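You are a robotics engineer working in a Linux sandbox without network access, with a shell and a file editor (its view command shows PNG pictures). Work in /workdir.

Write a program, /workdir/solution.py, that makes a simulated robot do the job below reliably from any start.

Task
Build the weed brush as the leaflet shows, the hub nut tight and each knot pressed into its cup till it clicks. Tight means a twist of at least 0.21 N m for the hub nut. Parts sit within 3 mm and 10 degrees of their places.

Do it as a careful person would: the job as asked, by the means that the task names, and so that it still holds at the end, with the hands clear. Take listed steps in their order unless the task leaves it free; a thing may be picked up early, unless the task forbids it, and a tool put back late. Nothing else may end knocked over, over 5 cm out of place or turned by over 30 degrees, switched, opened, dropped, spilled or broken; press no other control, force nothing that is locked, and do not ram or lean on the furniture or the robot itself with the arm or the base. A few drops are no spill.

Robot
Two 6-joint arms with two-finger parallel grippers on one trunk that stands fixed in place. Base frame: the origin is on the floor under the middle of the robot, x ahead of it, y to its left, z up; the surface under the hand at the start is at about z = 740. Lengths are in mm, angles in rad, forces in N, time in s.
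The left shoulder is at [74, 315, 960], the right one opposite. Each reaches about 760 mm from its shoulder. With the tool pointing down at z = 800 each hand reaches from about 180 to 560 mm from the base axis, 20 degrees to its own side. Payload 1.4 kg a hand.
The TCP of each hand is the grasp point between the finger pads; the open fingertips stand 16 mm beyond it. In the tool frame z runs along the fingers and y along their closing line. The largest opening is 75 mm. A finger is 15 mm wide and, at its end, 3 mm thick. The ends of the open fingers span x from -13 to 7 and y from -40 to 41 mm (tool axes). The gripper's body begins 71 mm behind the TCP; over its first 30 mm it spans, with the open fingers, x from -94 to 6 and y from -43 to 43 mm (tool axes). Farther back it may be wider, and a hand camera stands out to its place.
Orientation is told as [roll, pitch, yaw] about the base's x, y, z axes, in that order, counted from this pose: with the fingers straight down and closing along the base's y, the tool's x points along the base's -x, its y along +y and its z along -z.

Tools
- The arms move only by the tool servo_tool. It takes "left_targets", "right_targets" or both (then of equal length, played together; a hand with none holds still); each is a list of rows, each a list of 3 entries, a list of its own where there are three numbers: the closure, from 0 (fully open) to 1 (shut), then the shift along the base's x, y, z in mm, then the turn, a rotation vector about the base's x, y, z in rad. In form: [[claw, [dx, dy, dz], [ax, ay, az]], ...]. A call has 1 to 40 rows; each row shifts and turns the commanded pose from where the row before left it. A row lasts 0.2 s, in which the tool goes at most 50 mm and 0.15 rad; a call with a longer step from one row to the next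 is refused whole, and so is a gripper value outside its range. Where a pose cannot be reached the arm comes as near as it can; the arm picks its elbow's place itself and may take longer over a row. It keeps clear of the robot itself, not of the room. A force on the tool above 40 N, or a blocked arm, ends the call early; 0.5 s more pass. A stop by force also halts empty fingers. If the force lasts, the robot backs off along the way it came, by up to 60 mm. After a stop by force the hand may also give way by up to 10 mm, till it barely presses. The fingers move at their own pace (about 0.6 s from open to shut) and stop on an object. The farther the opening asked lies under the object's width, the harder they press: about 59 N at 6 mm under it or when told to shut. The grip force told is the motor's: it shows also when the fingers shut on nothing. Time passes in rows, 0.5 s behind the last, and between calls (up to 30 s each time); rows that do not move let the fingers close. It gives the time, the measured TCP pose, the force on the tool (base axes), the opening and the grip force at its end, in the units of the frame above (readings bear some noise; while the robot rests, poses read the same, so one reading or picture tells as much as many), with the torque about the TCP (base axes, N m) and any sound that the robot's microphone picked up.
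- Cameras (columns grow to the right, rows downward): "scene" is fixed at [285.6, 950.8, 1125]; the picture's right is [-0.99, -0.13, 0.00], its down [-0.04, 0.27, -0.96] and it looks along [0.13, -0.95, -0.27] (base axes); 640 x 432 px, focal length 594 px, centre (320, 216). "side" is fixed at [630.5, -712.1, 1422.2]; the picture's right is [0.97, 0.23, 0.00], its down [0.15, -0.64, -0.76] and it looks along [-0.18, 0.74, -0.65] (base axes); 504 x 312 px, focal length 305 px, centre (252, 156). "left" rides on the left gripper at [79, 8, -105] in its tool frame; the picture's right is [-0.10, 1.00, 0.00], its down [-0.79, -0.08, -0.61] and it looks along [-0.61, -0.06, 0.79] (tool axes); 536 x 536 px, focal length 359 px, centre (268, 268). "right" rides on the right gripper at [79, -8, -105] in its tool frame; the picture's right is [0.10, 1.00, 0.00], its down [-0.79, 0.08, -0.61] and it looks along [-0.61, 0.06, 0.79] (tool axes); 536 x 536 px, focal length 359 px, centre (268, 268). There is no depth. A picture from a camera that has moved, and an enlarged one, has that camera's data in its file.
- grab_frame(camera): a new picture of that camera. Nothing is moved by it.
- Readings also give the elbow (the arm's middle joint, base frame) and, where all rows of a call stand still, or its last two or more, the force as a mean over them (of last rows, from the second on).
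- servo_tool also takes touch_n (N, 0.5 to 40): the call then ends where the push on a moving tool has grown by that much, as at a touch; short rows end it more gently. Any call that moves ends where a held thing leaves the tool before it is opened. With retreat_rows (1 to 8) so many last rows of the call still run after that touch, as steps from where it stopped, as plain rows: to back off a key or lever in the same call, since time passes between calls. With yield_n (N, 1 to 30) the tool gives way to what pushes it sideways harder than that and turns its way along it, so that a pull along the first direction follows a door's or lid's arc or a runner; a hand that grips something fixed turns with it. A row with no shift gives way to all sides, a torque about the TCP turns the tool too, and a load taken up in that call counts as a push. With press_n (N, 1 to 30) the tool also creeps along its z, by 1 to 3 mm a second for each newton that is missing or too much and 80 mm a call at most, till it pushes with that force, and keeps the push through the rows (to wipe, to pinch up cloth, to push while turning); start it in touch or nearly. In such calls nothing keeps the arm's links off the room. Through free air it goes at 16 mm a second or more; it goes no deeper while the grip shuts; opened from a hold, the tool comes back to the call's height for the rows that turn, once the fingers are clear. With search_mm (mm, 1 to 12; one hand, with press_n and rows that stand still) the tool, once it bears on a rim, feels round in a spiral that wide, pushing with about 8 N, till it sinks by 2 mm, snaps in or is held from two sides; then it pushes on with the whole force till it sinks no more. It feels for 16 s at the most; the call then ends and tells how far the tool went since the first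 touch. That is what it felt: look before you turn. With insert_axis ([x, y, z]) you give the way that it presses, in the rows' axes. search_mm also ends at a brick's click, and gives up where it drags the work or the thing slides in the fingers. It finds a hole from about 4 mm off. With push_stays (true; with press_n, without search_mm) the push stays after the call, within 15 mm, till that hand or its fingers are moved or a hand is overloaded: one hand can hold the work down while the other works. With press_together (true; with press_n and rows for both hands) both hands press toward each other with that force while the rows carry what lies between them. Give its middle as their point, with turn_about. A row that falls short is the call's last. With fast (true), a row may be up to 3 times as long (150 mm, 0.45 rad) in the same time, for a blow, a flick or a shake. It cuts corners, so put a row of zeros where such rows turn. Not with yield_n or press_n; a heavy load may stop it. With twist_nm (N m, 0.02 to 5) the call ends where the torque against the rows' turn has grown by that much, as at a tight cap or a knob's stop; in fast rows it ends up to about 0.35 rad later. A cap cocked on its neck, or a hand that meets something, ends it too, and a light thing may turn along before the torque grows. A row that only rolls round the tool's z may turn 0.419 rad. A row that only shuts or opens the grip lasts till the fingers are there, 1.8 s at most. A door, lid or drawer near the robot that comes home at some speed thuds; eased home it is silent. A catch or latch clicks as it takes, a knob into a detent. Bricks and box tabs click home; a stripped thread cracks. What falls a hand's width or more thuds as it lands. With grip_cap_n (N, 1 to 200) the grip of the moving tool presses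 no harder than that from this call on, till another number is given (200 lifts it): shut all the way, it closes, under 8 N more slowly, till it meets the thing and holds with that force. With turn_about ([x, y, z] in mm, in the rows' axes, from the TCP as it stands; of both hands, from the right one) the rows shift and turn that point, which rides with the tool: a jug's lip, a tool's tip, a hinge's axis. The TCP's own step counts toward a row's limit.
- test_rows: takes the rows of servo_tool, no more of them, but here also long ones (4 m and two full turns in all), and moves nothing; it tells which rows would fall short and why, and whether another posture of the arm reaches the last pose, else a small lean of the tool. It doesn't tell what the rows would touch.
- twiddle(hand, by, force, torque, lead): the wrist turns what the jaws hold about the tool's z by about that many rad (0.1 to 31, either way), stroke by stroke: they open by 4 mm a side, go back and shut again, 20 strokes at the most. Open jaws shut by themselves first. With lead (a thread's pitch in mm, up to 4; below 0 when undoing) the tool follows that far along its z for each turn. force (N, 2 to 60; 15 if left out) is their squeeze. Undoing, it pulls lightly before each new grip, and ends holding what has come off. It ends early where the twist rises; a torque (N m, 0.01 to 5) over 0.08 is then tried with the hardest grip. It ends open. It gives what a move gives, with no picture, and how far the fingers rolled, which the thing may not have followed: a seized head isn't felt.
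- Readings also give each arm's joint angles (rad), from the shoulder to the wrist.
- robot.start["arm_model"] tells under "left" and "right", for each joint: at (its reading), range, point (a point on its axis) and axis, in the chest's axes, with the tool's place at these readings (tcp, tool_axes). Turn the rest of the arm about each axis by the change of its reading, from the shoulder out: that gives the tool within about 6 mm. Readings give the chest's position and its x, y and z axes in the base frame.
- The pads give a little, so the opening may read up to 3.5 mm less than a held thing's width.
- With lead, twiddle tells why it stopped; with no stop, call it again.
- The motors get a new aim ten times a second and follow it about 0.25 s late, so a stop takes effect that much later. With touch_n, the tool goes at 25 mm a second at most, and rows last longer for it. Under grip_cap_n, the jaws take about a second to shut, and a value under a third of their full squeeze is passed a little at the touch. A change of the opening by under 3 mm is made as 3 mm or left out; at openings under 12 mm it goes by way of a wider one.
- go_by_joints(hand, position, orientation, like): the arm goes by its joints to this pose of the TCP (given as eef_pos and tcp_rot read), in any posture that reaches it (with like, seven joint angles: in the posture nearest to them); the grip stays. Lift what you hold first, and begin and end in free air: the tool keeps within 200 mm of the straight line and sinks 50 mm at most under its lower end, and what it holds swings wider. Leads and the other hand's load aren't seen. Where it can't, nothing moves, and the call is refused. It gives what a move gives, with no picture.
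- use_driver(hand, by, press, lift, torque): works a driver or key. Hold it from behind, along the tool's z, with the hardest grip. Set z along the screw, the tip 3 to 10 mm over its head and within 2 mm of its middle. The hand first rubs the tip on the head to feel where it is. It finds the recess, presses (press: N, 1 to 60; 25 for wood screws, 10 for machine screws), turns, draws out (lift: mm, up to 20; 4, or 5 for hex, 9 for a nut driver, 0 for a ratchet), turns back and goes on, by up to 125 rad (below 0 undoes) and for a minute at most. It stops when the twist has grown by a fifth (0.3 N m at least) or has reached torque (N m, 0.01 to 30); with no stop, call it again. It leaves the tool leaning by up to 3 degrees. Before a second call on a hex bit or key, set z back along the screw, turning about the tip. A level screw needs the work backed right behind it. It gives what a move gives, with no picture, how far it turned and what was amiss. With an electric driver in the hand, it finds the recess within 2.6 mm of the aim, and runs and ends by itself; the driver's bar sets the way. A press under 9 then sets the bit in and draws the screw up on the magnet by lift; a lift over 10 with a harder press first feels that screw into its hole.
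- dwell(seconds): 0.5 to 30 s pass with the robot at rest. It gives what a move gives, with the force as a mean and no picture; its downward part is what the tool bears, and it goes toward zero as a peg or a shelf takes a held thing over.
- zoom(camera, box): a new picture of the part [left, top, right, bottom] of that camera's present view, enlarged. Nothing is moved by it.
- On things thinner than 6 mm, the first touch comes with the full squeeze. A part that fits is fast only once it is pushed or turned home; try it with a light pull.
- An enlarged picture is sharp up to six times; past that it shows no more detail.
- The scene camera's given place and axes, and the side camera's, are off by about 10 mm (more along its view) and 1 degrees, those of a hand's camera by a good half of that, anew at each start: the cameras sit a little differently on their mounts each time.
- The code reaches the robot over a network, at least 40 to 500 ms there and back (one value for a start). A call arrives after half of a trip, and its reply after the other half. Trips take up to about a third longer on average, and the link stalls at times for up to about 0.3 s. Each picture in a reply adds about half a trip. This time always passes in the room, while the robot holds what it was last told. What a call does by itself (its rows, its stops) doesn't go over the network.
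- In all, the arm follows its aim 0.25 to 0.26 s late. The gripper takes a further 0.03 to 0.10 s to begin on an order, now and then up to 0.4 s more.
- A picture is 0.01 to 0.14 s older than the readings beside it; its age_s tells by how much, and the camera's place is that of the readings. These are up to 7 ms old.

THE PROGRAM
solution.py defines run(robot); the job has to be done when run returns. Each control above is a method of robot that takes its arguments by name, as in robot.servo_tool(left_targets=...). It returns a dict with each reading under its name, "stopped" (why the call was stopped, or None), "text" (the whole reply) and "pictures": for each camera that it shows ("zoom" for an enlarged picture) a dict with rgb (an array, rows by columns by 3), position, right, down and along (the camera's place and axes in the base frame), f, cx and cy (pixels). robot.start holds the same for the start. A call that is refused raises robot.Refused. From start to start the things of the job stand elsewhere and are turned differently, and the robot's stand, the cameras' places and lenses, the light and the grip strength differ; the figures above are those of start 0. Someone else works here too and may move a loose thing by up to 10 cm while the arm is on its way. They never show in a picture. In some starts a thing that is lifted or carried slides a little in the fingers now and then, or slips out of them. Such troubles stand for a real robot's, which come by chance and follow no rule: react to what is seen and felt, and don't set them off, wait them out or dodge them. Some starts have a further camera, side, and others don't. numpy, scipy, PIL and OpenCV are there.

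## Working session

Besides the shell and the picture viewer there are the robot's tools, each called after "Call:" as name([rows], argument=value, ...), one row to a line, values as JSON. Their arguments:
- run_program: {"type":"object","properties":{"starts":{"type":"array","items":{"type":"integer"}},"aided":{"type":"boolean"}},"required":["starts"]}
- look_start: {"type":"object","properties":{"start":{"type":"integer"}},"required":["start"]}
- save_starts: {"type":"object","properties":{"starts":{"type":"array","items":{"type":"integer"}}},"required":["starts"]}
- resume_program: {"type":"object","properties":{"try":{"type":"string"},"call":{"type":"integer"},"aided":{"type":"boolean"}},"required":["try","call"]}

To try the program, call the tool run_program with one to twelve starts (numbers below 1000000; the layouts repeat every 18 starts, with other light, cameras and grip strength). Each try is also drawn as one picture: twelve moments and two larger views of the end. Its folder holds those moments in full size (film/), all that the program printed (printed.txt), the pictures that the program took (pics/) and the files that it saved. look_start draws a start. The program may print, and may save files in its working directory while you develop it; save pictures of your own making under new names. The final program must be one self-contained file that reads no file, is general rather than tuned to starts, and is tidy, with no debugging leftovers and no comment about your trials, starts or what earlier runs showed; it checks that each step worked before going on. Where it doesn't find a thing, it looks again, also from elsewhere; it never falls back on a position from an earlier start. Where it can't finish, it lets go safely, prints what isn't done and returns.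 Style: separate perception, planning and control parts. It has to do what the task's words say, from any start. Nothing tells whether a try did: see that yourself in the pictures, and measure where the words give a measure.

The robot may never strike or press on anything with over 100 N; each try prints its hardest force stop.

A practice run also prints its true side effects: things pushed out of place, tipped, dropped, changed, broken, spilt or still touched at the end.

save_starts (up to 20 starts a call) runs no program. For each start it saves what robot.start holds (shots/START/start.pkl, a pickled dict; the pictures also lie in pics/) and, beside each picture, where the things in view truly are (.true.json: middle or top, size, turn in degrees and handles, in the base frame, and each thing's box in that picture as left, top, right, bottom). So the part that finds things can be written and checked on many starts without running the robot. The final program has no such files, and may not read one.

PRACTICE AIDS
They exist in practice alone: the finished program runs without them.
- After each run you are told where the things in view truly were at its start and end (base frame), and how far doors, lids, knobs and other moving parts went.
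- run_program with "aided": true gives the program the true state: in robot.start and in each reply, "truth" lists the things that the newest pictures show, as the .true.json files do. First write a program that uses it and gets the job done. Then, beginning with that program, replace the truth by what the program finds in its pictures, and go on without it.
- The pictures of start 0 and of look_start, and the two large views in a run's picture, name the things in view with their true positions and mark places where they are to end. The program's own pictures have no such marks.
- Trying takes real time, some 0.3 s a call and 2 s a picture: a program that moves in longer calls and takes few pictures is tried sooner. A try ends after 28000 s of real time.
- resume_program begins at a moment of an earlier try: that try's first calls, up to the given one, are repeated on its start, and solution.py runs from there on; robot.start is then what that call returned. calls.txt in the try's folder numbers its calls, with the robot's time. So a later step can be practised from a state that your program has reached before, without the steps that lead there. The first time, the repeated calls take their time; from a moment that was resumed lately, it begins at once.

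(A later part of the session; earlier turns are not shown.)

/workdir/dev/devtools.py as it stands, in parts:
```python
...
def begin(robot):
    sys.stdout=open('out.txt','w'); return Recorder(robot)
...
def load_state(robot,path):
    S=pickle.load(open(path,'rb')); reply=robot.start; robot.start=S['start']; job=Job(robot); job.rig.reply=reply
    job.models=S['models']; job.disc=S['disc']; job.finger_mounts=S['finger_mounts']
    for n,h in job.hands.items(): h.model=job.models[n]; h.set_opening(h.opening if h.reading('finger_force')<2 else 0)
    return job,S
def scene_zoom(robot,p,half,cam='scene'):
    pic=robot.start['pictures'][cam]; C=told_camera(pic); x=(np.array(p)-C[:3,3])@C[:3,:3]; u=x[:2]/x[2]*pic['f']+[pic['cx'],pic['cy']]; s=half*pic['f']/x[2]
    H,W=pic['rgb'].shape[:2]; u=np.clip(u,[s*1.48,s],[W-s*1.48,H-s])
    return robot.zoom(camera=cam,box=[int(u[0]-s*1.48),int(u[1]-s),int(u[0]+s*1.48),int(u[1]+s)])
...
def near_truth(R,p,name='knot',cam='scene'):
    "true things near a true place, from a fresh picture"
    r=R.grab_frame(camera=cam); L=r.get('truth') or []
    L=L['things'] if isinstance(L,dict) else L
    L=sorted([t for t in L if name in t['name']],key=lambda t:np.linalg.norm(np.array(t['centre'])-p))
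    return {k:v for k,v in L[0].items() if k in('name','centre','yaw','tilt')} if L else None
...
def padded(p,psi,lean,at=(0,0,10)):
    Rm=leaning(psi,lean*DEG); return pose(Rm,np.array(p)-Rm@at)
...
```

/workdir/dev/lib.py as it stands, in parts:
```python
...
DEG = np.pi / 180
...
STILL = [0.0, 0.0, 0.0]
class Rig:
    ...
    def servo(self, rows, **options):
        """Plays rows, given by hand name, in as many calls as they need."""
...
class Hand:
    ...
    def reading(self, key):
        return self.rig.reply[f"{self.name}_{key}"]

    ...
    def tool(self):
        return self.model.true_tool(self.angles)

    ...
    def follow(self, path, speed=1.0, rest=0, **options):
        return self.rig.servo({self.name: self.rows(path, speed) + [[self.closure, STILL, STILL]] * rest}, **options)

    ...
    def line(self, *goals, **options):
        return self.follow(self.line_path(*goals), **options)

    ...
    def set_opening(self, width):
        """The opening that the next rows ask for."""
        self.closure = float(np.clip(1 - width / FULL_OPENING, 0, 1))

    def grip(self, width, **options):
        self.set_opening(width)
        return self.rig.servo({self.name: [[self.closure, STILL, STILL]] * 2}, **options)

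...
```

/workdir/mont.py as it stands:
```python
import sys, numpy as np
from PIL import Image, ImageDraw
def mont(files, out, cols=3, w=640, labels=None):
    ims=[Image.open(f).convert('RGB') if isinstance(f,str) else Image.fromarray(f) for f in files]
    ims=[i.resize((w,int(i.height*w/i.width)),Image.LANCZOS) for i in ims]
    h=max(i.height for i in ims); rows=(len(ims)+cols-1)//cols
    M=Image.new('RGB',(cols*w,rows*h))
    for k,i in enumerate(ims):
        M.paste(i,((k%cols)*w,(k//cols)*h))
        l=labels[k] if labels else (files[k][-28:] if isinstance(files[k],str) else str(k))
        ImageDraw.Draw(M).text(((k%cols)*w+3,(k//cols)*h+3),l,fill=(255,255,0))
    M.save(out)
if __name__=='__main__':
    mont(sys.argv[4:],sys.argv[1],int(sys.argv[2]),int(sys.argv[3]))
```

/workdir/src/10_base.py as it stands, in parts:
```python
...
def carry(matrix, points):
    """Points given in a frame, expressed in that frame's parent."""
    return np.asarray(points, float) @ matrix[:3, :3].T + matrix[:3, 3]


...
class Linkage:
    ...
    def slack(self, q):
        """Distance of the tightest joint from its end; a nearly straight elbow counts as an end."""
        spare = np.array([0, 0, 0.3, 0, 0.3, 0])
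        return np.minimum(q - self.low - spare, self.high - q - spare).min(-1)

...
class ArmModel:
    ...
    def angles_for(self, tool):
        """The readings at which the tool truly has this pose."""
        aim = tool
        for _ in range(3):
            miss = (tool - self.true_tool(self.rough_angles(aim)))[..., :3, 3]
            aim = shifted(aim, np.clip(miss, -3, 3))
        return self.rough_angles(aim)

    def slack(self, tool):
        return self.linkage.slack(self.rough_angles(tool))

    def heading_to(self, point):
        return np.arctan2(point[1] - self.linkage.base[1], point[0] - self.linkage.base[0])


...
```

```bash
cd /workdir; cat src/40_plan.py src/60_control.py src/80_job.py; cat dev/devtools.py; cat build.py; cat solution.py
```

```text
# ======================================================================================
# Planning: where to look from, how to grip, and what is in the way
# ======================================================================================

def rest_pose(model):
    """Where a hand waits, clear of the work and of the other hand."""
    heading = SIDE[model.hand] * 25 * DEG
    place = model.linkage.base + [240 * np.cos(heading), 240 * np.sin(heading), 20]
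    return pose(leaning(heading), place)


def aimed_pose(model, target, distance, lean=0.0, roll=0.0, tip=0.0, sight=(-0.28, 0.0, 0.96)):
    """A tool pose that has a target at a distance from the camera, along a line of sight (tool axes)."""
    place = target
    for _ in range(6):
        rotation = leaning(model.heading_to(place), lean, roll, tip)
        tool = pose(rotation, target - rotation @ (distance * unit(sight) + model.mount[:3, 3]))
        place = tool[:3, 3] - rotation @ model.linkage.hand
    return tool


def calibration_poses(model, middle):
    """Varied views of the disc, the far ones first."""
    side = SIDE[model.hand]
    wishes = [(400, 12, 0, 0), (340, 15, 50, -12), (310, 20, 95, -20), (320, 25, 40, 15),
              (300, 32, 0, 0), (300, 25, -45, -12), (320, 20, -95, 15), (250, 15, -15, 0)]
    poses = []
    for distance, lean, roll, tip in wishes:
        for extra in range(0, 30, 3):
            tool = aimed_pose(model, middle, distance, (lean + extra) * DEG, side * roll * DEG, side * tip * DEG)
            tool[2, 3] = max(tool[2, 3], BOARD_Z + 130)
            if model.slack(tool) > 8 * DEG:
                poses.append(tool)
                break
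    return poses


# ======================================================================================
# Control: moving the hands and taking pictures
# ======================================================================================

STILL = [0.0, 0.0, 0.0]


class Rig:
    """The robot, its latest readings and its two hands."""

    def __init__(self, robot):
        self.robot, self.reply = robot, robot.start
        self.hands = {name: Hand(self, name) for name in HANDS}

    def servo(self, rows, **options):
        """Plays rows, given by hand name, in as many calls as they need."""
        length = max(len(part) for part in rows.values())
        for first in range(0, length, 40):
            targets = {name + "_targets": (part + [[part[-1][0], STILL, STILL]] * (length - len(part)))[first:first + 40]
                       for name, part in rows.items()}
            self.reply = self.robot.servo_tool(**targets, **options)
            if self.reply["stopped"]:
                break
        return self.reply

    def wait(self, seconds):
        self.reply = self.robot.dwell(seconds=seconds)


class Hand:
    """One arm, commanded in true poses."""

    def __init__(self, rig, name):
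        self.rig, self.name = rig, name
        self.model = ArmModel(name, rig.reply)
        self.closure = 0.0

    def reading(self, key):
        return self.rig.reply[f"{self.name}_{key}"]

    @property
    def angles(self):
        return self.model.linkage.solve(told_tool(self.rig.reply, self.name))

    @property
    def tool(self):
        return self.model.true_tool(self.angles)

    @property
    def opening(self):
        return self.reading("grip_width")

    def rows(self, path, speed=1.0):
        """Eased rows along a fine path of joint readings that begins where the arm is."""
        linkage = self.model.linkage
        poses = linkage.forward(path)
        turns = np.linalg.norm(turn_vector(poses[1:, :3, :3] @ poses[:-1, :3, :3].transpose(0, 2, 1)), axis=1)
        shifts = np.linalg.norm(np.diff(poses[:, :3, 3], axis=0), axis=1)
        effort = np.max([shifts / 42, turns / 0.14, np.abs(np.diff(path, axis=0)).max(1) / (9 * DEG)], axis=0)
        effort = np.r_[0, np.cumsum(effort / speed + 1e-6)]
        count = int(np.ceil(effort[-1]))
        while True:
            pace = np.minimum(np.minimum(0.5 * (1 + np.arange(count)), 0.3 * (count - np.arange(count))), 1)
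            if pace.sum() >= effort[-1]:
                break
            count += 1
        stops = np.r_[0, np.cumsum(pace)] * effort[-1] / pace.sum()
        poses = linkage.forward(np.stack([np.interp(stops, effort, joint) for joint in path.T], 1))
        return [[self.closure, (b[:3, 3] - a[:3, 3]).tolist(), turn_vector(b[:3, :3] @ a[:3, :3].T).tolist()]
                for a, b in zip(poses, poses[1:])]

    def follow(self, path, speed=1.0, rest=0, **options):
        return self.rig.servo({self.name: self.rows(path, speed) + [[self.closure, STILL, STILL]] * rest}, **options)

    def swing_path(self, *goals):
        """Joint readings along straight runs in joint space through true poses."""
        corners = [self.angles] + [self.model.angles_for(goal) for goal in goals]
        return np.concatenate([np.linspace(a, b, 25) for a, b in zip(corners, corners[1:])])

    def line_path(self, *goals):
        """Joint readings along straight lines of the TCP through true poses."""
        corners = [self.tool] + list(goals)
        path = self.model.angles_for(np.concatenate([poses_between(a, b, 25) for a, b in zip(corners, corners[1:])]))
        return path + (self.angles - path[0]) * np.linspace(1, 0, len(path))[:, None]

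    def swing(self, *goals, **options):
        return self.follow(self.swing_path(*goals), **options)

    def line(self, *goals, **options):
        return self.follow(self.line_path(*goals), **options)

    def settle(self, goal, tolerance=0.8, tries=3):
        """Takes out what the soft joints have left between the tool and its goal."""
        for attempt in range(tries):
            tool = self.tool
            turned = np.linalg.norm(turn_vector(goal[:3, :3] @ tool[:3, :3].T))
            if np.linalg.norm(goal[:3, 3] - tool[:3, 3]) < tolerance and turned < tolerance * DEG:
                break
            self.line(poses_between(tool, goal, 11)[10 if attempt == 0 else 7])

    def set_opening(self, width):
        """The opening that the next rows ask for."""
        self.closure = float(np.clip(1 - width / FULL_OPENING, 0, 1))

    def grip(self, width, **options):
        self.set_opening(width)
        return self.rig.servo({self.name: [[self.closure, STILL, STILL]] * 2}, **options)

    def look(self):
        picture = self.rig.robot.grab_frame(camera=self.name)["pictures"][self.name]
        return View(picture, self.model, self.opening)

    def look_closely(self, points, margin):
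        """An enlarged picture that holds points, with a margin in mm round them."""
        view = View(self.rig.robot.start["pictures"][self.name], self.model, self.opening)
        view.place(self.tool @ self.model.mount)
        points = np.reshape(points, (-1, 3))
        pixels = view.project(points)
        spare = margin * max(view.scale_at(point) for point in points)
        half = np.clip(np.ptp(pixels, axis=0).max() / 2 + spare, view.size[0] / 12, view.size[0] / 2)
        middle = np.clip((pixels.min(0) + pixels.max(0)) / 2, half, view.size - half)
        box = [int(round(edge)) for edge in np.r_[middle - half, middle + half]]
        return View(self.rig.robot.zoom(camera=self.name, box=box)["pictures"]["zoom"], self.model, self.opening)


# ======================================================================================
# The job
# ======================================================================================

class Trouble(Exception):
    """A step that did not work out."""


class Job:
    def __init__(self, robot):
        self.rig = Rig(robot)
        self.hands = self.rig.hands
        self.models = {name: hand.model for name, hand in self.hands.items()}
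        self.disc = None
        self.finger_mounts, self.sightings = {}, []

    def rest_both(self):
        for hand in self.hands.values():
            hand.set_opening(FULL_OPENING)
        self.rig.servo({name: hand.rows(hand.swing_path(rest_pose(hand.model))) for name, hand in self.hands.items()})

    def seek_disc(self, hand):
        """Looks along the bench, from high up, until the disc shows."""
        for x, y in itertools.product((480, 400, 580), (0, 150, -150)):
            spot = np.array([x, y, BOARD_Z])
            poses = [aimed_pose(hand.model, spot, 430, lean * DEG) for lean in range(5, 50, 5)]
            reachable = [tool for tool in poses if hand.model.slack(tool) > 5 * DEG]
            if reachable:
                hand.swing(reachable[0], rest=2)
                view = hand.look()
                found = find_disc(view, spot)
                if found:
                    return view, found[0]
        raise Trouble("the disc is not to be seen")

    def calibrate(self):
        """Finds the disc and learns from it, and from the fingers, where the hands truly are."""
        views = {}
        for name, hand in self.hands.items():
            view, self.disc = self.seek_disc(hand)
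            views[name] = [view]
            for tool in calibration_poses(hand.model, self.disc[:3, 3]):
                hand.swing(tool, rest=2)
                views[name].append(hand.look())
            hand.swing(shifted(hand.tool, 50 * UP), rest_pose(hand.model))
            hand.model.mount = self.finger_mounts[name] = fit_mount(views[name])
        for name in HANDS:
            for view in views[name]:
                view.place()
                found = find_disc(view, self.disc[:3, 3], half=220)
                if found:
                    view.place(self.disc @ inverse(found[0]) @ found[1])
                    self.sightings += filter(None, [sight_disc(view, self.disc)])
            if sum(sighting.view.model.hand == name for sighting in self.sightings) < 4:
                raise Trouble(f"the {name} camera does not show the disc well enough")
        self.disc = calibrate(self.models, self.finger_mounts, self.sightings, self.disc)

import sys,pickle,time,os,glob,traceback
sys.path.insert(0,'/workdir'); sys.path.insert(0,'/workdir/dev')
import numpy as np, cv2
import lib
from lib import *
np.set_printoptions(precision=2,suppress=True,linewidth=220)
class Recorder:
    "wraps the robot; logs calls compactly to out.txt"
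    def __init__(s,robot): s.r=robot; s.start=robot.start; s.Refused=robot.Refused; s.n=0; s.t0=time.time()
    def __getattr__(s,name):
        def f(**k):
            r=getattr(s.r,name)(**k); s.n+=1
            if 'time_s' in r:
                hs=[h for h in HANDS if h+'_targets' in k or k.get('hand')==h]
                extra=[l for l in r['text'].split('\n') if not l.startswith(('left_','right_','chest','time_s','left joints','right joints'))]
                o={a:b for a,b in k.items() if not a.endswith('targets')}
                print(f"  #{s.n} t={r['time_s']}",name if name!='servo_tool' else '',*[f"{h[0]}[{len(k.get(h+'_targets',[]))}] p={r[h+'_eef_pos']} F={r[h+'_wrist_force']} w={r[h+'_grip_width']}/{r[h+'_finger_force']}" for h in hs],o or '',r['stopped'] or '',extra or '',flush=True)
            return r
        return f
def begin(robot):
    sys.stdout=open('out.txt','w'); return Recorder(robot)
def save_state(job,name='state.pkl',**more):
    pickle.dump(dict(models=job.models,disc=job.disc,finger_mounts=job.finger_mounts,start=job.rig.robot.start,**more),open(name,'wb'))
def load_state(robot,path):
    S=pickle.load(open(path,'rb')); reply=robot.start; robot.start=S['start']; job=Job(robot); job.rig.reply=reply
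    job.models=S['models']; job.disc=S['disc']; job.finger_mounts=S['finger_mounts']
    for n,h in job.hands.items(): h.model=job.models[n]; h.set_opening(h.opening if h.reading('finger_force')<2 else 0)
    return job,S
def scene_zoom(robot,p,half,cam='scene'):
    pic=robot.start['pictures'][cam]; C=told_camera(pic); x=(np.array(p)-C[:3,3])@C[:3,:3]; u=x[:2]/x[2]*pic['f']+[pic['cx'],pic['cy']]; s=half*pic['f']/x[2]
    H,W=pic['rgb'].shape[:2]; u=np.clip(u,[s*1.48,s],[W-s*1.48,H-s])
    return robot.zoom(camera=cam,box=[int(u[0]-s*1.48),int(u[1]-s),int(u[0]+s*1.48),int(u[1]+s)])
def truth(s):
    import json
    return json.load(open(f'/workdir/shots/{s%18}/pics/000_scene.true.json'))['things']
TRUE_BOARD={0:(505.4,30,0),1:(505.4,30,0),3:(505.4,30,0),2:(455.4,-20,0),10:(555.4,30,0)}
def to_model(job,s):
    x,y,a=TRUE_BOARD[s%18]; return job.disc@inverse(pose(about(2,a*DEG),[x,y,771]))
def near_truth(R,p,name='knot',cam='scene'):
    "true things near a true place, from a fresh picture"
    r=R.grab_frame(camera=cam); L=r.get('truth') or []
    L=L['things'] if isinstance(L,dict) else L
    L=sorted([t for t in L if name in t['name']],key=lambda t:np.linalg.norm(np.array(t['centre'])-p))
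    return {k:v for k,v in L[0].items() if k in('name','centre','yaw','tilt')} if L else None
def held(p,psi,lean=0): return pose(leaning(psi,lean*DEG),p)
def load_pic(path):
    import json; from PIL import Image
    j=json.load(open(path[:-4]+'.json')); j['rgb']=np.array(Image.open(path).convert('RGB')); return j
def padded(p,psi,lean,at=(0,0,10)):
    Rm=leaning(psi,lean*DEG); return pose(Rm,np.array(p)-Rm@at)
def rectify(v,c,half,step): return sample(v.rgb,v.project(level_grid(c,half,step)))[::-1]
import glob,sys
txt=''.join(open(f).read() for f in sorted(glob.glob('/workdir/src/*.py')))
open('/workdir/dev/lib.py','w').write(txt)
if len(sys.argv)>1 and sys.argv[1]=='final': open('/workdir/solution.py','w').write(txt)
import sys; sys.path.insert(0,'/workdir/dev')
from devtools import *
def run(robot):
    R=begin(robot); job,S=load_state(R,'/workdir/tmp/cal3.pkl'); V=[]
    h=job.hands['left']; sp=job.disc[:3,3]; hub=np.array([433,404,759.]); g=job.hands['right']
    T=padded(hub,-4*DEG,22); h.set_opening(62); h.line(shifted(T,[0,0,25])); h.settle(shifted(T,[0,0,25])); h.line(T); h.settle(T); h.grip(0,grip_cap_n=200)
    h.line(shifted(T,[0,0,110])); print(near_truth(R,h.tool[:3,3],'drive','left'),carry(h.tool,[0,0,10]))
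    T=padded(np.r_[sp[:2],768],-31*DEG,22); h.swing(shifted(T,[0,0,100]),shifted(T,[0,0,42]),rest=3); h.settle(shifted(T,[0,0,42])); print(near_truth(R,h.tool[:3,3],'drive','left'),carry(h.tool,[0,0,10]))
    h.line(shifted(T,[0,0,20]),speed=.3); h.settle(shifted(T,[0,0,20]));  scene_zoom(R,sp,50)
    h.line(shifted(T,[0,0,-10]),speed=.2,rest=3); print(near_truth(R,h.tool[:3,3],'drive','left'),carry(h.tool,[0,0,10])); scene_zoom(R,sp,50)
    job.rig.servo({'left':[[1,[0,0,4],STILL]]*2}); h.grip(58); h.line(shifted(h.tool,[-10,5,60])); print(near_truth(R,sp,'drive','left')); h.look_closely(sp,35)
    h.swing(rest_pose(h.model))
    nut=np.array([382,-324,763.]); T=padded(nut,g.model.heading_to(nut),25); g.set_opening(48); g.line(shifted(T,[0,0,50]),rest=3); g.look_closely(nut,25)
    g.line(shifted(T,[0,0,25])); g.settle(shifted(T,[0,0,25])); g.line(T); g.settle(T); g.grip(0,grip_cap_n=200)
    g.line(shifted(T,[0,0,110])); print(near_truth(R,g.tool[:3,3],'nut','right'),carry(g.tool,[0,0,10]))
    T=padded(np.r_[sp[:2],810],g.model.heading_to(sp),25); print(g.model.slack(T)/DEG); g.swing(shifted(T,[0,0,60]),T,rest=3); g.settle(T); print(near_truth(R,g.tool[:3,3],'nut','right'),carry(g.tool,[0,0,10])); scene_zoom(R,sp+[0,0,15],50)
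```

```bash
cd /workdir; tail -5 runs/014_start3/calls.txt; tail -12 runs/014_start3/out.txt | cut -c1-220; cat > tmp/stroke.py <<'E'
import sys; sys.path.insert(0,'/workdir/dev')
from devtools import *
for s in (3,10,2,16):
    S=pickle.load(open(f'/workdir/tmp/cal{s}.pkl','rb')); sp=S['disc'][:3,3]
    for n,m in S['models'].items():
        out=[]
        for lean in (15,25,35,45,55):
            th=np.arange(-150,151,5)
            T=np.array([padded(np.r_[sp[:2],795],m.heading_to(sp)+t*DEG,lean) for t in th])
            ok=m.slack(T)>3*DEG
            out.append((lean,(th[ok].min(),th[ok].max(),ok.sum()*5) if ok.any() else None))
        print(s,n,int(np.hypot(*(sp-m.linkage.base)[:2])),[(a,tuple(int(x) for x in b) if b else None) for a,b in out])
E
./py tmp/stroke.py
```

```text
117 181.1 s servo_tool
118 181.9 s servo_tool
119 182.7 s servo_tool
120 182.8 s grab_frame
121 182.9 s zoom
  #37 t=172.0  r[2] p=[377.4, -324.7, 773.1] F=[0.9, -1.2, 1.0] w=48.1/0.0   
  #38 t=172.7  r[1] p=[376.4, -324.0, 769.4] F=[-1.3, 0.5, 0.0] w=48.1/0.0   
  #39 t=173.6  r[1] p=[377.5, -325.0, 769.9] F=[0.5, 0.2, 0.5] w=48.1/0.2   
  #40 t=174.4  r[1] p=[377.6, -322.8, 769.8] F=[-1.1, -0.1, 0.7] w=48.1/0.1   
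  #41 t=175.6  r[2] p=[377.8, -323.1, 769.9] F=[-0.9, 0.8, -0.1] w=28.7/55.2 {'grip_cap_n': 200}  
  #42 t=177.2  r[5] p=[373.0, -323.0, 874.7] F=[-0.2, 0.4, -1.1] w=28.7/54.8   
{'name': 'hub nut', 'centre': [376.0, -323.0, 864.0], 'yaw': 1.0, 'tilt': 1} [ 376.97 -323.41  867.52]
25.904842739293745
  #44 t=181.1  r[16] p=[504.5, 25.9, 823.7] F=[-0.3, -0.1, 0.3] w=28.7/55.2   
  #45 t=181.9  r[1] p=[503.0, 25.1, 820.5] F=[-0.4, -0.1, -0.4] w=28.7/55.2   
  #46 t=182.7  r[1] p=[502.4, 26.0, 820.0] F=[0.6, 1.0, -0.3] w=28.7/55.2   
{'name': 'hub nut', 'centre': [504.0, 29.0, 806.0], 'yaw': 42.0, 'tilt': 0} [505.11  29.9  810.33]
3 left 520 [(15, (-50, 55, 110)), (25, (-75, 75, 155)), (35, (-75, 80, 160)), (45, (-75, 80, 160)), (55, (-75, 75, 155))]
3 right 554 [(15, None), (25, (-55, 55, 115)), (35, (-65, 65, 135)), (45, (-70, 70, 145)), (55, (-70, 70, 145))]
10 left 564 [(15, None), (25, (-35, 35, 75)), (35, (-55, 55, 115)), (45, (-65, 65, 135)), (55, (-65, 65, 135))]
10 right 595 [(15, None), (25, None), (35, (-45, 45, 95)), (45, (-55, 60, 120)), (55, (-60, 60, 125))]
2 left 508 [(15, (-100, 105, 210)), (25, (-90, 90, 185)), (35, (-85, 85, 175)), (45, (-85, 85, 175)), (55, (-80, 80, 165))]
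2 right 484 [(15, (-110, 110, 225)), (25, (-105, 105, 215)), (35, (-95, 95, 195)), (45, (-90, 90, 185)), (55, (-85, 85, 175))]
16 left 598 [(15, None), (25, None), (35, (-30, 30, 65)), (45, (-45, 50, 100)), (55, (-55, 55, 115))]
16 right 551 [(15, (-5, 5, 15)), (25, (-65, 65, 135)), (35, (-70, 75, 150)), (45, (-75, 75, 155)), (55, (-75, 75, 155))]
```

```bash
cd /workdir; cat > solution.py <<'E'
import sys; sys.path.insert(0,'/workdir/dev')
from devtools import *
def run(robot):
    R=begin(robot); job,S=load_state(R,'/workdir/tmp/cal3.pkl')
    g=job.hands['right']; sp=job.disc[:3,3]; psi=g.model.heading_to(sp); g.set_opening(0)
    def arc(z0,z1,a,b,lean=25):
        T=np.array([padded(np.r_[sp[:2],z],psi+t*DEG,lean) for z,t in zip(np.linspace(z0,z1,30),np.linspace(a,b,30))])
        path=g.model.angles_for(T); return path+(g.angles-path[0])*np.linspace(1,0,30)[:,None]**3
    def rep(tag): print(tag,near_truth(R,sp+[0,0,15],'nut','right'),carry(g.tool,[0,0,10]),g.reading('moment'),g.reading('wrist_force'))
    g.follow(arc(810,810,0,50),rest=2); rep('up')
    z=810
    for k in range(7):
        z-=3; g.line(padded(np.r_[sp[:2],z],psi+50*DEG,25),speed=.2,rest=3); rep('down %d'%z)
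        if g.reading('wrist_force')[2]>3: break
    for k in range(8):
        z=carry(g.tool,[0,0,10])[2]
        g.follow(arc(z-(3 if k<2 else 0),z-(3 if k<2 else 0),50,-50),rest=3,twist_nm=0.3); rep('turned')
        if g.rig.reply['stopped']: print(g.rig.reply['text']); break
        g.grip(44); g.follow(arc(z,z,-50,50),rest=2); rep('back'); g.grip(0)
    scene_zoom(R,sp+[0,0,15],50)
E
```

```text
(no output)
```

Call:
resume_program(try="014_start3", call=121, aided=true)

```text
start 3: the program ran to its end; ended at 285 s after 65 calls; force stops 0; side effects: wb nut is still touched; picture: runs/015_start3/film.png
truly, at the start (base frame, mm): drive hub middle [433.0, 404.0, 756.0], turned -123.0 degrees; hub nut middle [356.0, -261.0, 759.0], turned 12.0 degrees; white knot middle [410.0, 225.0, 779.0], turned -90.0 degrees; white knot middle [368.0, 267.0, 758.0], turned -163.0 degrees; white knot middle [410.0, 337.0, 779.0], turned -90.0 degrees; white knot middle [586.0, -231.0, 758.0], turned 4.0 degrees; white knot middle [410.0, -221.0, 779.0], turned -90.0 degrees; white knot middle [591.0, -282.0, 758.0], turned -31.0 degrees; brown knot middle [470.0, 197.0, 758.0], turned 77.0 degrees; brown knot middle [470.0, 281.0, 779.0], turned -90.0 degrees; brown knot middle [519.0, 371.0, 758.0], turned 59.0 degrees; brown knot middle [449.0, -117.0, 758.0], turned 93.0 degrees; brown knot middle [572.0, -162.0, 758.0], turned 150.0 degrees; brown knot middle [531.0, -351.0, 758.0], turned -173.0 degrees; black knot middle [579.0, 177.0, 758.0], turned 124.0 degrees; black knot middle [530.0, 281.0, 779.0], turned -90.0 degrees
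truly, at the end (base frame, mm): drive hub middle [504.0, 30.0, 766.0], turned -149.0 degrees; hub nut middle [504.0, 30.0, 789.0], turned 21.0 degrees; white knot middle [410.0, 225.0, 779.0], turned -90.0 degrees; white knot middle [368.0, 267.0, 759.0], turned -162.0 degrees; white knot middle [410.0, 337.0, 779.0], turned -90.0 degrees; white knot middle [586.0, -231.0, 759.0], turned 8.0 degrees; white knot middle [410.0, -221.0, 779.0], turned -90.0 degrees; white knot middle [591.0, -282.0, 759.0], turned -28.0 degrees; brown knot middle [470.0, 196.0, 759.0], turned 75.0 degrees; brown knot middle [470.0, 281.0, 779.0], turned -90.0 degrees; brown knot middle [519.0, 371.0, 759.0], turned 57.0 degrees; brown knot middle [449.0, -117.0, 759.0], turned 95.0 degrees; brown knot middle [572.0, -162.0, 759.0], turned 149.0 degrees; brown knot middle [531.0, -351.0, 759.0], turned -172.0 degrees; black knot middle [579.0, 177.0, 759.0], turned 126.0 degrees; black knot middle [530.0, 281.0, 779.0], turned -90.0 degrees
```

```bash
cd /workdir; cut -c1-230 runs/015_start3/out.txt; ls runs/015_start3/pics | tail -3
```

```text
  #1 t=185.6  r[10] p=[505.8, 25.8, 819.0] F=[-0.2, -0.6, -1.0] w=28.7/54.6   
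up {'name': 'hub nut', 'centre': [504.0, 30.0, 804.0], 'yaw': 91.0, 'tilt': 1} [504.63  30.1  808.3 ] [0.03, -0.01, -0.02] [-0.2, -0.6, -1.0]
  #3 t=187.1  r[4] p=[506.6, 25.1, 817.3] F=[-1.6, -0.3, -0.4] w=28.7/55.2   
down 807 {'name': 'hub nut', 'centre': [504.0, 29.0, 803.0], 'yaw': 91.0, 'tilt': 1} [505.43  29.37 806.6 ] [0.0, 0.02, -0.01] [-1.6, -0.3, -0.4]
  #5 t=188.8  r[5] p=[505.7, 25.4, 811.7] F=[0.4, 0.3, -0.7] w=28.7/55.0   
down 804 {'name': 'hub nut', 'centre': [503.0, 30.0, 797.0], 'yaw': 92.0, 'tilt': 1} [504.59  29.7  801.03] [-0.03, 0.01, 0.0] [0.4, 0.3, -0.7]
  #7 t=190.6  r[5] p=[506.2, 26.1, 813.1] F=[-0.6, 0.0, -0.8] w=28.7/55.1   
down 801 {'name': 'hub nut', 'centre': [504.0, 30.0, 799.0], 'yaw': 92.0, 'tilt': 0} [505.06  30.4  802.41] [-0.01, 0.01, 0.04] [-0.6, 0.0, -0.8]
  #9 t=192.3  r[5] p=[507.4, 26.1, 811.8] F=[-0.1, -0.2, 0.3] w=28.7/54.7   
down 798 {'name': 'hub nut', 'centre': [506.0, 30.0, 797.0], 'yaw': 91.0, 'tilt': 1} [506.29  30.35 801.12] [0.03, 0.01, 0.01] [-0.1, -0.2, 0.3]
  #11 t=194.2  r[6] p=[506.1, 27.0, 806.5] F=[1.6, 0.8, 0.9] w=28.7/54.5   
down 795 {'name': 'hub nut', 'centre': [505.0, 30.0, 792.0], 'yaw': 91.0, 'tilt': 0} [505.06  31.26 795.82] [-0.09, 0.28, 0.01] [1.6, 0.8, 0.9]
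  #13 t=195.9  r[5] p=[506.5, 26.5, 806.2] F=[0.3, -0.6, 1.2] w=28.7/54.9   
down 792 {'name': 'hub nut', 'centre': [505.0, 30.0, 792.0], 'yaw': 91.0, 'tilt': 0} [505.46  30.75 795.53] [-0.02, 0.06, -0.01] [0.3, -0.6, 1.2]
  #15 t=197.6  r[5] p=[506.4, 26.5, 806.0] F=[1.2, 0.4, 4.4] w=28.7/54.9   
down 789 {'name': 'hub nut', 'centre': [505.0, 30.0, 792.0], 'yaw': 91.0, 'tilt': 0} [505.36  30.76 795.33] [-0.1, 0.27, 0.03] [1.2, 0.4, 4.4]
  #17 t=201.9  r[18] p=[502.0, 28.3, 804.3] F=[0.0, 0.0, 3.8] w=28.7/54.7 {'twist_nm': 0.3}  
turned {'name': 'hub nut', 'centre': [505.0, 30.0, 792.0], 'yaw': -8.0, 'tilt': 0} [506.94  28.83 794.91] [-0.28, 0.16, 0.03] [0.0, 0.0, 3.8]
  #19 t=203.2  r[2] p=[501.0, 28.0, 793.9] F=[0.1, -0.2, -0.2] w=43.8/0.0   
  #20 t=207.2  r[17] p=[505.8, 28.0, 805.1] F=[0.0, -0.5, -0.2] w=43.8/0.1   
back {'name': 'hub nut', 'centre': [505.0, 30.0, 792.0], 'yaw': -8.0, 'tilt': 0} [504.69  32.2  794.36] [-0.01, 0.0, -0.02] [0.0, -0.5, -0.2]
  #22 t=208.6  r[2] p=[506.9, 28.5, 803.4] F=[0.1, -0.1, 0.9] w=28.7/55.2   
  #23 t=212.8  r[18] p=[503.0, 28.3, 801.4] F=[-1.1, 0.5, 0.4] w=28.7/55.3 {'twist_nm': 0.3}  
turned {'name': 'hub nut', 'centre': [505.0, 30.0, 791.0], 'yaw': -106.0, 'tilt': 0} [508.03  28.72 792.09] [-0.34, 0.02, 0.03] [-1.1, 0.5, 0.4]
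  #25 t=214.1  r[2] p=[500.2, 27.4, 801.7] F=[-2.1, -1.1, 0.6] w=43.8/0.0   
  #26 t=218.1  r[17] p=[504.1, 27.0, 803.5] F=[-1.4, -0.1, 0.8] w=43.8/0.1   
back {'name': 'hub nut', 'centre': [505.0, 30.0, 791.0], 'yaw': -106.0, 'tilt': 0} [503.1   31.12 792.76] [-0.02, 0.0, 0.02] [-1.4, -0.1, 0.8]
  #28 t=219.4  r[2] p=[506.6, 27.1, 802.4] F=[-3.3, -2.0, -0.5] w=28.7/55.0   
  #29 t=223.6  r[18] p=[501.2, 28.7, 801.0] F=[-0.3, 0.3, 1.2] w=28.7/54.5 {'twist_nm': 0.3}  
turned {'name': 'hub nut', 'centre': [504.0, 30.0, 791.0], 'yaw': 154.0, 'tilt': 0} [506.22  29.13 791.64] [-0.1, -0.06, 0.03] [-0.3, 0.3, 1.2]
  #31 t=224.9  r[2] p=[500.9, 29.2, 801.6] F=[-0.8, -0.9, -0.2] w=43.8/0.1   
  #32 t=228.9  r[17] p=[503.3, 26.8, 802.0] F=[-0.2, -0.4, -0.4] w=43.8/0.1   
back {'name': 'hub nut', 'centre': [504.0, 30.0, 791.0], 'yaw': 154.0, 'tilt': 0} [502.43  30.86 791.29] [-0.04, 0.0, -0.02] [-0.2, -0.4, -0.4]
  #34 t=230.2  r[2] p=[504.8, 27.7, 802.3] F=[1.6, 1.1, 1.1] w=29.0/54.9   
  #35 t=234.4  r[18] p=[500.8, 28.3, 800.5] F=[-1.1, -0.8, 0.7] w=28.7/55.1 {'twist_nm': 0.3}  
turned {'name': 'hub nut', 'centre': [503.0, 30.0, 791.0], 'yaw': 56.0, 'tilt': 0} [505.77  28.73 791.07] [-0.26, -0.12, 0.0] [-1.1, -0.8, 0.7]
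  #37 t=235.8  r[2] p=[499.8, 28.7, 800.7] F=[-1.0, -2.3, 0.6] w=43.8/0.0   
  #38 t=239.8  r[17] p=[505.2, 26.2, 803.3] F=[0.0, 0.0, -0.6] w=43.8/0.0   
back {'name': 'hub nut', 'centre': [503.0, 30.0, 791.0], 'yaw': 56.0, 'tilt': 0} [504.24  30.36 792.6 ] [-0.03, 0.0, 0.0] [0.0, 0.0, -0.6]
  #40 t=241.1  r[2] p=[505.5, 26.1, 801.1] F=[-1.3, 0.1, 0.3] w=29.0/55.2   
  #41 t=245.3  r[18] p=[500.0, 28.8, 799.5] F=[-1.0, -1.0, 0.1] w=29.0/55.2 {'twist_nm': 0.3}  
turned {'name': 'hub nut', 'centre': [503.0, 30.0, 790.0], 'yaw': -42.0, 'tilt': 0} [504.93  29.26 789.99] [-0.09, -0.02, 0.05] [-1.0, -1.0, 0.1]
  #43 t=246.6  r[2] p=[499.9, 28.8, 799.5] F=[-1.4, -0.3, -0.7] w=44.1/0.0   
  #44 t=250.6  r[17] p=[505.0, 26.6, 802.0] F=[-1.0, -0.8, -0.9] w=44.1/0.0   
back {'name': 'hub nut', 'centre': [503.0, 30.0, 790.0], 'yaw': -42.0, 'tilt': 0} [504.1   30.8  791.34] [0.01, 0.02, -0.04] [-1.0, -0.8, -0.9]
  #46 t=252.4  r[2] p=[505.6, 26.9, 802.2] F=[0.9, 1.3, 0.8] w=28.7/54.8   
  #47 t=256.6  r[18] p=[500.9, 28.3, 800.7] F=[0.0, -0.2, -0.2] w=28.7/54.9 {'twist_nm': 0.3}  
turned {'name': 'hub nut', 'centre': [503.0, 30.0, 790.0], 'yaw': -141.0, 'tilt': 0} [505.79  28.78 791.18] [-0.09, 0.0, 0.03] [0.0, -0.2, -0.2]
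  #49 t=257.9  r[2] p=[500.4, 28.6, 801.5] F=[-0.4, 0.3, -0.4] w=43.8/0.1   
  #50 t=261.9  r[17] p=[506.2, 26.2, 802.5] F=[-0.1, -0.3, 0.9] w=43.8/0.0   
back {'name': 'hub nut', 'centre': [503.0, 30.0, 790.0], 'yaw': -142.0, 'tilt': 0} [505.22  30.38 791.81] [0.03, 0.0, -0.02] [-0.1, -0.3, 0.9]
  #52 t=263.2  r[2] p=[505.7, 26.6, 802.6] F=[0.9, -0.2, 0.6] w=28.7/55.1   
  #53 t=267.4  r[18] p=[500.5, 29.1, 801.1] F=[0.1, -0.8, 0.6] w=28.7/55.1 {'twist_nm': 0.3}  
turned {'name': 'hub nut', 'centre': [504.0, 30.0, 790.0], 'yaw': 120.0, 'tilt': 0} [505.36  29.57 791.53] [-0.12, 0.05, 0.04] [0.1, -0.8, 0.6]
  #55 t=268.8  r[2] p=[501.2, 29.5, 801.8] F=[-0.3, -0.1, 0.2] w=43.8/0.1   
  #56 t=272.8  r[17] p=[504.5, 26.2, 798.3] F=[0.5, 1.1, -0.3] w=43.8/0.1   
back {'name': 'hub nut', 'centre': [504.0, 30.0, 790.0], 'yaw': 120.0, 'tilt': 0} [503.64  30.42 787.66] [0.0, 0.03, 0.0] [0.5, 1.1, -0.3]
  #58 t=274.1  r[2] p=[505.3, 25.7, 800.0] F=[1.2, 0.9, 1.4] w=29.0/55.2   
  #59 t=278.3  r[18] p=[499.6, 29.3, 798.5] F=[-0.7, -0.6, 0.3] w=29.0/54.5 {'twist_nm': 0.3}  
turned {'name': 'hub nut', 'centre': [503.0, 30.0, 789.0], 'yaw': 21.0, 'tilt': 0} [504.5   29.71 788.94] [-0.05, -0.08, 0.02] [-0.7, -0.6, 0.3]
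  #61 t=279.4  r[2] p=[499.7, 29.1, 798.4] F=[-1.1, 0.1, 0.2] w=43.8/0.0   
  #62 t=283.4  r[17] p=[507.6, 27.0, 803.2] F=[-2.1, -0.8, 0.4] w=43.8/0.0   
back {'name': 'hub nut', 'centre': [503.0, 30.0, 789.0], 'yaw': 21.0, 'tilt': 0} [506.59  31.24 792.53] [0.03, -0.01, 0.01] [-2.1, -0.8, 0.4]
  #64 t=284.8  r[2] p=[506.3, 27.5, 803.2] F=[0.6, 1.9, 0.7] w=28.7/55.3   
221_right.png
223_zoom.json
223_zoom.png
```

```bash
cd /workdir; tail -1 runs/015_start3/calls.txt; grep -h "drive hub" runs/014_start3/out.txt; cat > solution.py <<'E'
import sys; sys.path.insert(0,'/workdir/dev')
from devtools import *
def run(robot):
    R=begin(robot); job,S=load_state(R,'/workdir/tmp/cal3.pkl')
    g=job.hands['right']; sp=job.disc[:3,3]; psi=g.model.heading_to(sp); g.set_opening(0)
    def arc(z0,z1,a,b,lean=25):
        T=np.array([padded(np.r_[sp[:2],z],psi+t*DEG,lean) for z,t in zip(np.linspace(z0,z1,30),np.linspace(a,b,30))])
        path=g.model.angles_for(T); return path+(g.angles-path[0])*np.linspace(1,0,30)[:,None]**3
    def rep(tag): print(tag,near_truth(R,sp+[0,0,15],'nut','right'),carry(g.tool,[0,0,10]),g.reading('moment'),g.reading('wrist_force'))
    for k in range(18):
        z=793-0.347*k
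        g.follow(arc(z,z,50,-50),rest=2,twist_nm=0.15); rep('turned')
        if g.rig.reply['stopped']: print(g.rig.reply['text']); break
        g.grip(44); g.follow(arc(z,z,-50,50),rest=2); g.grip(0)
    scene_zoom(R,sp+[0,0,15],50); scene_zoom(R,sp,150)
E
```

```text
186 284.9 s zoom
{'name': 'drive hub', 'centre': [433.0, 404.0, 863.0], 'yaw': -123.0, 'tilt': 0} [432.37 403.39 864.79]
{'name': 'drive hub', 'centre': [504.0, 29.0, 808.0], 'yaw': -150.0, 'tilt': 0} [505.18  30.85 808.81]
{'name': 'drive hub', 'centre': [505.0, 30.0, 767.0], 'yaw': -150.0, 'tilt': 1} [506.13  30.06 767.59]
{'name': 'drive hub', 'centre': [505.0, 30.0, 766.0], 'yaw': -150.0, 'tilt': 0}
```

Call:
resume_program(try="015_start3", call=185, aided=true)

```text
start 3: the program ran to its end; ended at 434 s after 69 calls; force stops 0; side effects: wb nut is still touched; picture: runs/016_start3/film.png
truly, at the start (base frame, mm): drive hub middle [433.0, 404.0, 756.0], turned -123.0 degrees; hub nut middle [356.0, -261.0, 759.0], turned 12.0 degrees; white knot middle [410.0, 225.0, 779.0], turned -90.0 degrees; white knot middle [368.0, 267.0, 758.0], turned -163.0 degrees; white knot middle [410.0, 337.0, 779.0], turned -90.0 degrees; white knot middle [586.0, -231.0, 758.0], turned 4.0 degrees; white knot middle [410.0, -221.0, 779.0], turned -90.0 degrees; white knot middle [591.0, -282.0, 758.0], turned -31.0 degrees; brown knot middle [470.0, 197.0, 758.0], turned 77.0 degrees; brown knot middle [470.0, 281.0, 779.0], turned -90.0 degrees; brown knot middle [519.0, 371.0, 758.0], turned 59.0 degrees; brown knot middle [449.0, -117.0, 758.0], turned 93.0 degrees; brown knot middle [572.0, -162.0, 758.0], turned 150.0 degrees; brown knot middle [531.0, -351.0, 758.0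], turned -173.0 degrees; black knot middle [579.0, 177.0, 758.0], turned 124.0 degrees; black knot middle [530.0, 281.0, 779.0], turned -90.0 degrees
truly, at the end (base frame, mm): drive hub middle [503.0, 30.0, 766.0], turned -148.0 degrees; hub nut middle [503.0, 30.0, 784.0], turned 87.0 degrees; white knot middle [410.0, 225.0, 779.0], turned -90.0 degrees; white knot middle [368.0, 267.0, 759.0], turned -162.0 degrees; white knot middle [410.0, 337.0, 779.0], turned -90.0 degrees; white knot middle [586.0, -231.0, 759.0], turned 8.0 degrees; white knot middle [410.0, -221.0, 779.0], turned -90.0 degrees; white knot middle [591.0, -282.0, 759.0], turned -28.0 degrees; brown knot middle [470.0, 196.0, 759.0], turned 75.0 degrees; brown knot middle [470.0, 281.0, 779.0], turned -90.0 degrees; brown knot middle [519.0, 371.0, 759.0], turned 57.0 degrees; brown knot middle [449.0, -117.0, 759.0], turned 95.0 degrees; brown knot middle [572.0, -162.0, 759.0], turned 149.0 degrees; brown knot middle [531.0, -351.0, 759.0], turned -172.0 degrees; black knot middle [579.0, 177.0, 759.0], turned 126.0 degrees; black knot middle [530.0, 281.0, 779.0], turned -90.0 degrees
```

```bash
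cd /workdir; grep -v "^  #" runs/016_start3/out.txt | cut -c1-230; tail -4 runs/016_start3/out.txt | cut -c1-250; grep -n "twist" runs/016_start3/out.txt | tail -2 | cut -c1-400; ls runs/016_start3/pics | tail -4; python3 mont.py tmp/m.png $(ls runs/016_start3/pics/*zoom.png | tail -2) 2>&1 | tail -1; cat mont.py | tail -5
```

```text
turned {'name': 'hub nut', 'centre': [504.0, 30.0, 789.0], 'yaw': -77.0, 'tilt': 0} [506.95  29.28 792.35] [-0.18, 0.06, 0.03] [0.4, -0.6, -0.3]
turned {'name': 'hub nut', 'centre': [504.0, 30.0, 789.0], 'yaw': -176.0, 'tilt': 0} [505.12  30.15 793.9 ] [0.05, -0.07, 0.03] [-1.8, -2.4, 0.9]
turned {'name': 'hub nut', 'centre': [504.0, 30.0, 788.0], 'yaw': 85.0, 'tilt': 0} [504.77  29.32 792.56] [-0.3, 0.12, 0.08] [0.2, -0.7, 1.0]
turned {'name': 'hub nut', 'centre': [504.0, 30.0, 788.0], 'yaw': -14.0, 'tilt': 0} [504.23  30.34 790.65] [-0.13, 0.07, 0.05] [5.2, 4.0, 0.3]
turned {'name': 'hub nut', 'centre': [505.0, 30.0, 787.0], 'yaw': -113.0, 'tilt': 0} [506.99  29.7  795.64] [-0.1, 0.02, 0.03] [-1.3, 0.2, -0.2]
turned {'name': 'hub nut', 'centre': [504.0, 30.0, 787.0], 'yaw': 148.0, 'tilt': 0} [506.24  28.43 787.25] [-0.32, -0.14, 0.11] [0.9, 0.1, -0.8]
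turned {'name': 'hub nut', 'centre': [504.0, 30.0, 787.0], 'yaw': 50.0, 'tilt': 0} [506.1   29.17 794.03] [-0.11, -0.06, 0.01] [-1.0, -1.7, 0.5]
turned {'name': 'hub nut', 'centre': [503.0, 30.0, 786.0], 'yaw': -50.0, 'tilt': 0} [505.63  29.01 789.29] [-0.2, -0.05, 0.02] [-0.2, -0.5, 0.1]
turned {'name': 'hub nut', 'centre': [503.0, 30.0, 786.0], 'yaw': -148.0, 'tilt': 0} [504.62  29.18 790.35] [-0.17, 0.06, 0.03] [-1.5, -0.7, 1.2]
turned {'name': 'hub nut', 'centre': [503.0, 30.0, 786.0], 'yaw': 112.0, 'tilt': 0} [506.19  29.66 791.58] [-0.12, 0.08, 0.02] [0.1, 0.0, 1.6]
turned {'name': 'hub nut', 'centre': [504.0, 30.0, 785.0], 'yaw': 14.0, 'tilt': 0} [505.64  28.91 790.51] [-0.26, 0.13, 0.02] [-1.5, -0.8, 0.1]
turned {'name': 'hub nut', 'centre': [504.0, 30.0, 785.0], 'yaw': -84.0, 'tilt': 0} [506.    29.12 790.18] [-0.02, -0.03, 0.0] [-0.8, -1.2, 0.6]
turned {'name': 'hub nut', 'centre': [504.0, 30.0, 785.0], 'yaw': 177.0, 'tilt': 0} [506.56  28.82 787.13] [-0.27, 0.09, 0.08] [0.1, -0.3, 0.4]
turned {'name': 'hub nut', 'centre': [503.0, 30.0, 784.0], 'yaw': 87.0, 'tilt': 0} [504.56  29.77 790.89] [0.16, 0.04, -0.03] [2.1, 1.3, 2.4]
time_s: 433.2
left_eef_pos: [281.5, 392.0, 987.7]
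left_tcp_rot: [0.007, 0.059, 0.431]
left_wrist_force: [1.4, 0.8, 0.3]
left_moment: [-0.02, -0.02, 0.01]
left_grip_width: 57.7
left_finger_force: 0.0
left_joint angles: [-0.396, 0.099, 0.0, 1.703, 1.4, 1.576, 0.035]
left_elbow: [102.1, 317.8, 1223.2]
right_eef_pos: [499.8, 28.7, 800.4]
right_tcp_rot: [0.007, -0.405, -0.054]
right_wrist_force: [2.1, 1.3, 2.4]
right_moment: [0.16, 0.04, -0.03]
right_grip_width: 28.7
right_finger_force: 55.1
right_joint angles: [0.67, 1.114, 0.0, 0.841, 0.873, 1.829, 0.681]
right_elbow: [260.9, -139.9, 1077.1]
right joints allow a turn about the tool's z of: [1.396, -2.793]
chest position: [0.0, -0.1, 960.1]
chest axes: [[1.0, 0.0, 0.0], [0.0, 1.0, 0.0], [0.0, 0.0, 1.0]]
stopped in row 14 (right hand): the torque grew by the amount asked; the commanded pose is now the measured one
right joints allow a turn about the tool's z of: [1.396, -2.793]
chest position: [0.0, -0.1, 960.1]
chest axes: [[1.0, 0.0, 0.0], [0.0, 1.0, 0.0], [0.0, 0.0, 1.0]]
stopped in row 14 (right hand): the torque grew by the amount asked; the commanded pose is now the measured one
61:  #61 t=423.2  r[17] p=[501.6, 28.4, 796.6] F=[0.1, -0.3, 0.4] w=28.7/55.6 {'twist_nm': 0.15}  
66:  #66 t=433.2  r[17] p=[499.8, 28.7, 800.4] F=[2.1, 1.3, 2.4] w=28.7/55.1 {'twist_nm': 0.15} stopped in row 14 (right hand): the torque grew by the amount asked; the commanded pose is now the measured one ['stopped in row 14 (right hand): the torque grew by the amount asked; the commanded pose is now the measured one']
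298_zoom.json
298_zoom.png
299_zoom.json
299_zoom.png
ValueError: invalid literal for int() with base 10: 'runs/016_start3/pics/298_zoom.png'
        l=labels[k] if labels else (files[k][-28:] if isinstance(files[k],str) else str(k))
        ImageDraw.Draw(M).text(((k%cols)*w+3,(k//cols)*h+3),l,fill=(255,255,0))
    M.save(out)
if __name__=='__main__':
    mont(sys.argv[4:],sys.argv[1],int(sys.argv[2]),int(sys.argv[3]))
```

```bash
cd /workdir; python3 mont.py tmp/m.png 2 640 $(ls runs/016_start3/pics/*zoom.png | tail -2); tail -1 runs/016_start3/calls.txt
```

```text
254 433.6 s zoom
```

View /workdir/tmp/m.png

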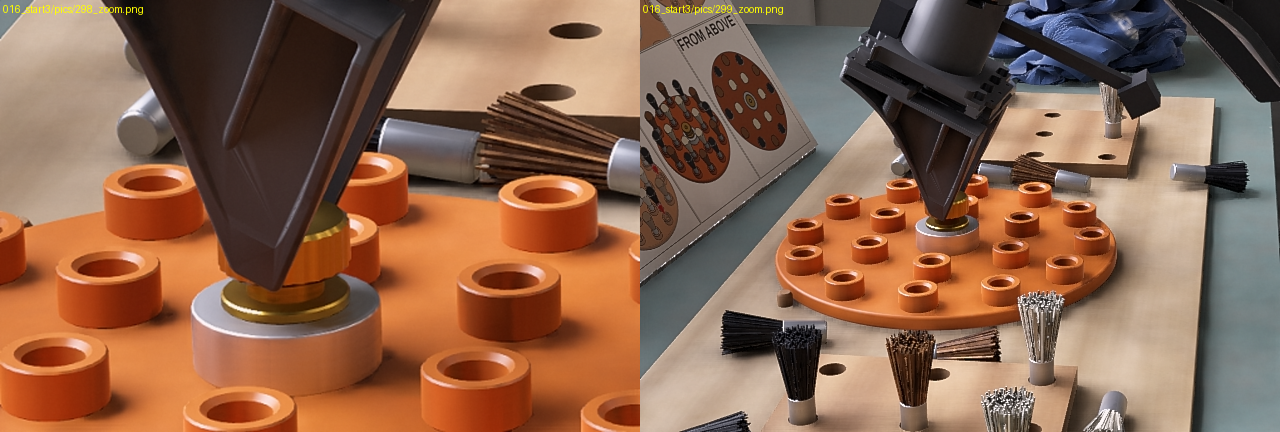

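```bash
cd /workdir; cat > solution.py <<'E'
import sys; sys.path.insert(0,'/workdir/dev')
from devtools import *
def run(robot):
    R=begin(robot); job,S=load_state(R,'/workdir/tmp/cal3.pkl')
    g=job.hands['right']; sp=job.disc[:3,3]-[2,0,0]; psi=g.model.heading_to(sp); g.set_opening(0)
    def arc(z0,z1,a,b,lean=25):
        T=np.array([padded(np.r_[sp[:2],z],psi+t*DEG,lean) for z,t in zip(np.linspace(z0,z1,30),np.linspace(a,b,30))])
        path=g.model.angles_for(T); return path+(g.angles-path[0])*np.linspace(1,0,30)[:,None]**3
    def now(): x=g.tool[:3,1]; return (np.arctan2(x[1],x[0])-np.pi/2-psi)/DEG
    def rep(tag):
        L=R.grab_frame(camera='right')['truth']; L=L['things'] if isinstance(L,dict) else L
        print(tag,round(now(),1),[(t['name'],t['centre'],t['yaw']) for t in L if 'knot' not in t['name']],g.reading('moment'),g.reading('wrist_force'))
    z=790; rep('start')
    g.grip(44); g.follow(arc(z,z,now(),50),rest=2); g.grip(0); rep('gripped')
    for k in range(12):
        a=now()
        r=g.rig.servo({'right':[[1,STILL,[0,0,-1.5*DEG]]]*4+[[1,STILL,STILL]]*3},turn_about=list(map(float,g.tool[:3,2]*10))); rep('turned')
        if abs(g.reading('moment')[2])>0.45: break
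    scene_zoom(R,sp,150)
E
```

```text
(no output)
```

Call:
resume_program(try="016_start3", call=254, aided=true)

```text
start 3: the program ran to its end; ended at 466 s after 30 calls; force stops 0; side effects: wb nut is still touched; picture: runs/017_start3/film.png
truly, at the start (base frame, mm): drive hub middle [433.0, 404.0, 756.0], turned -123.0 degrees; hub nut middle [356.0, -261.0, 759.0], turned 12.0 degrees; white knot middle [410.0, 225.0, 779.0], turned -90.0 degrees; white knot middle [368.0, 267.0, 758.0], turned -163.0 degrees; white knot middle [410.0, 337.0, 779.0], turned -90.0 degrees; white knot middle [586.0, -231.0, 758.0], turned 4.0 degrees; white knot middle [410.0, -221.0, 779.0], turned -90.0 degrees; white knot middle [591.0, -282.0, 758.0], turned -31.0 degrees; brown knot middle [470.0, 197.0, 758.0], turned 77.0 degrees; brown knot middle [470.0, 281.0, 779.0], turned -90.0 degrees; brown knot middle [519.0, 371.0, 758.0], turned 59.0 degrees; brown knot middle [449.0, -117.0, 758.0], turned 93.0 degrees; brown knot middle [572.0, -162.0, 758.0], turned 150.0 degrees; brown knot middle [531.0, -351.0, 758.0], turned -173.0 degrees; black knot middle [579.0, 177.0, 758.0], turned 124.0 degrees; black knot middle [530.0, 281.0, 779.0], turned -90.0 degrees
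truly, at the end (base frame, mm): drive hub middle [503.0, 30.0, 766.0], turned -178.0 degrees; hub nut middle [503.0, 30.0, 784.0], turned 43.0 degrees; white knot middle [410.0, 225.0, 779.0], turned -90.0 degrees; white knot middle [368.0, 267.0, 759.0], turned -162.0 degrees; white knot middle [410.0, 337.0, 779.0], turned -90.0 degrees; white knot middle [586.0, -231.0, 759.0], turned 8.0 degrees; white knot middle [410.0, -221.0, 779.0], turned -90.0 degrees; white knot middle [591.0, -282.0, 759.0], turned -28.0 degrees; brown knot middle [470.0, 196.0, 759.0], turned 75.0 degrees; brown knot middle [470.0, 281.0, 779.0], turned -90.0 degrees; brown knot middle [519.0, 371.0, 759.0], turned 57.0 degrees; brown knot middle [449.0, -117.0, 759.0], turned 95.0 degrees; brown knot middle [572.0, -162.0, 759.0], turned 149.0 degrees; brown knot middle [531.0, -351.0, 759.0], turned -172.0 degrees; black knot middle [579.0, 177.0, 759.0], turned 126.0 degrees; black knot middle [530.0, 281.0, 779.0], turned -90.0 degrees
```

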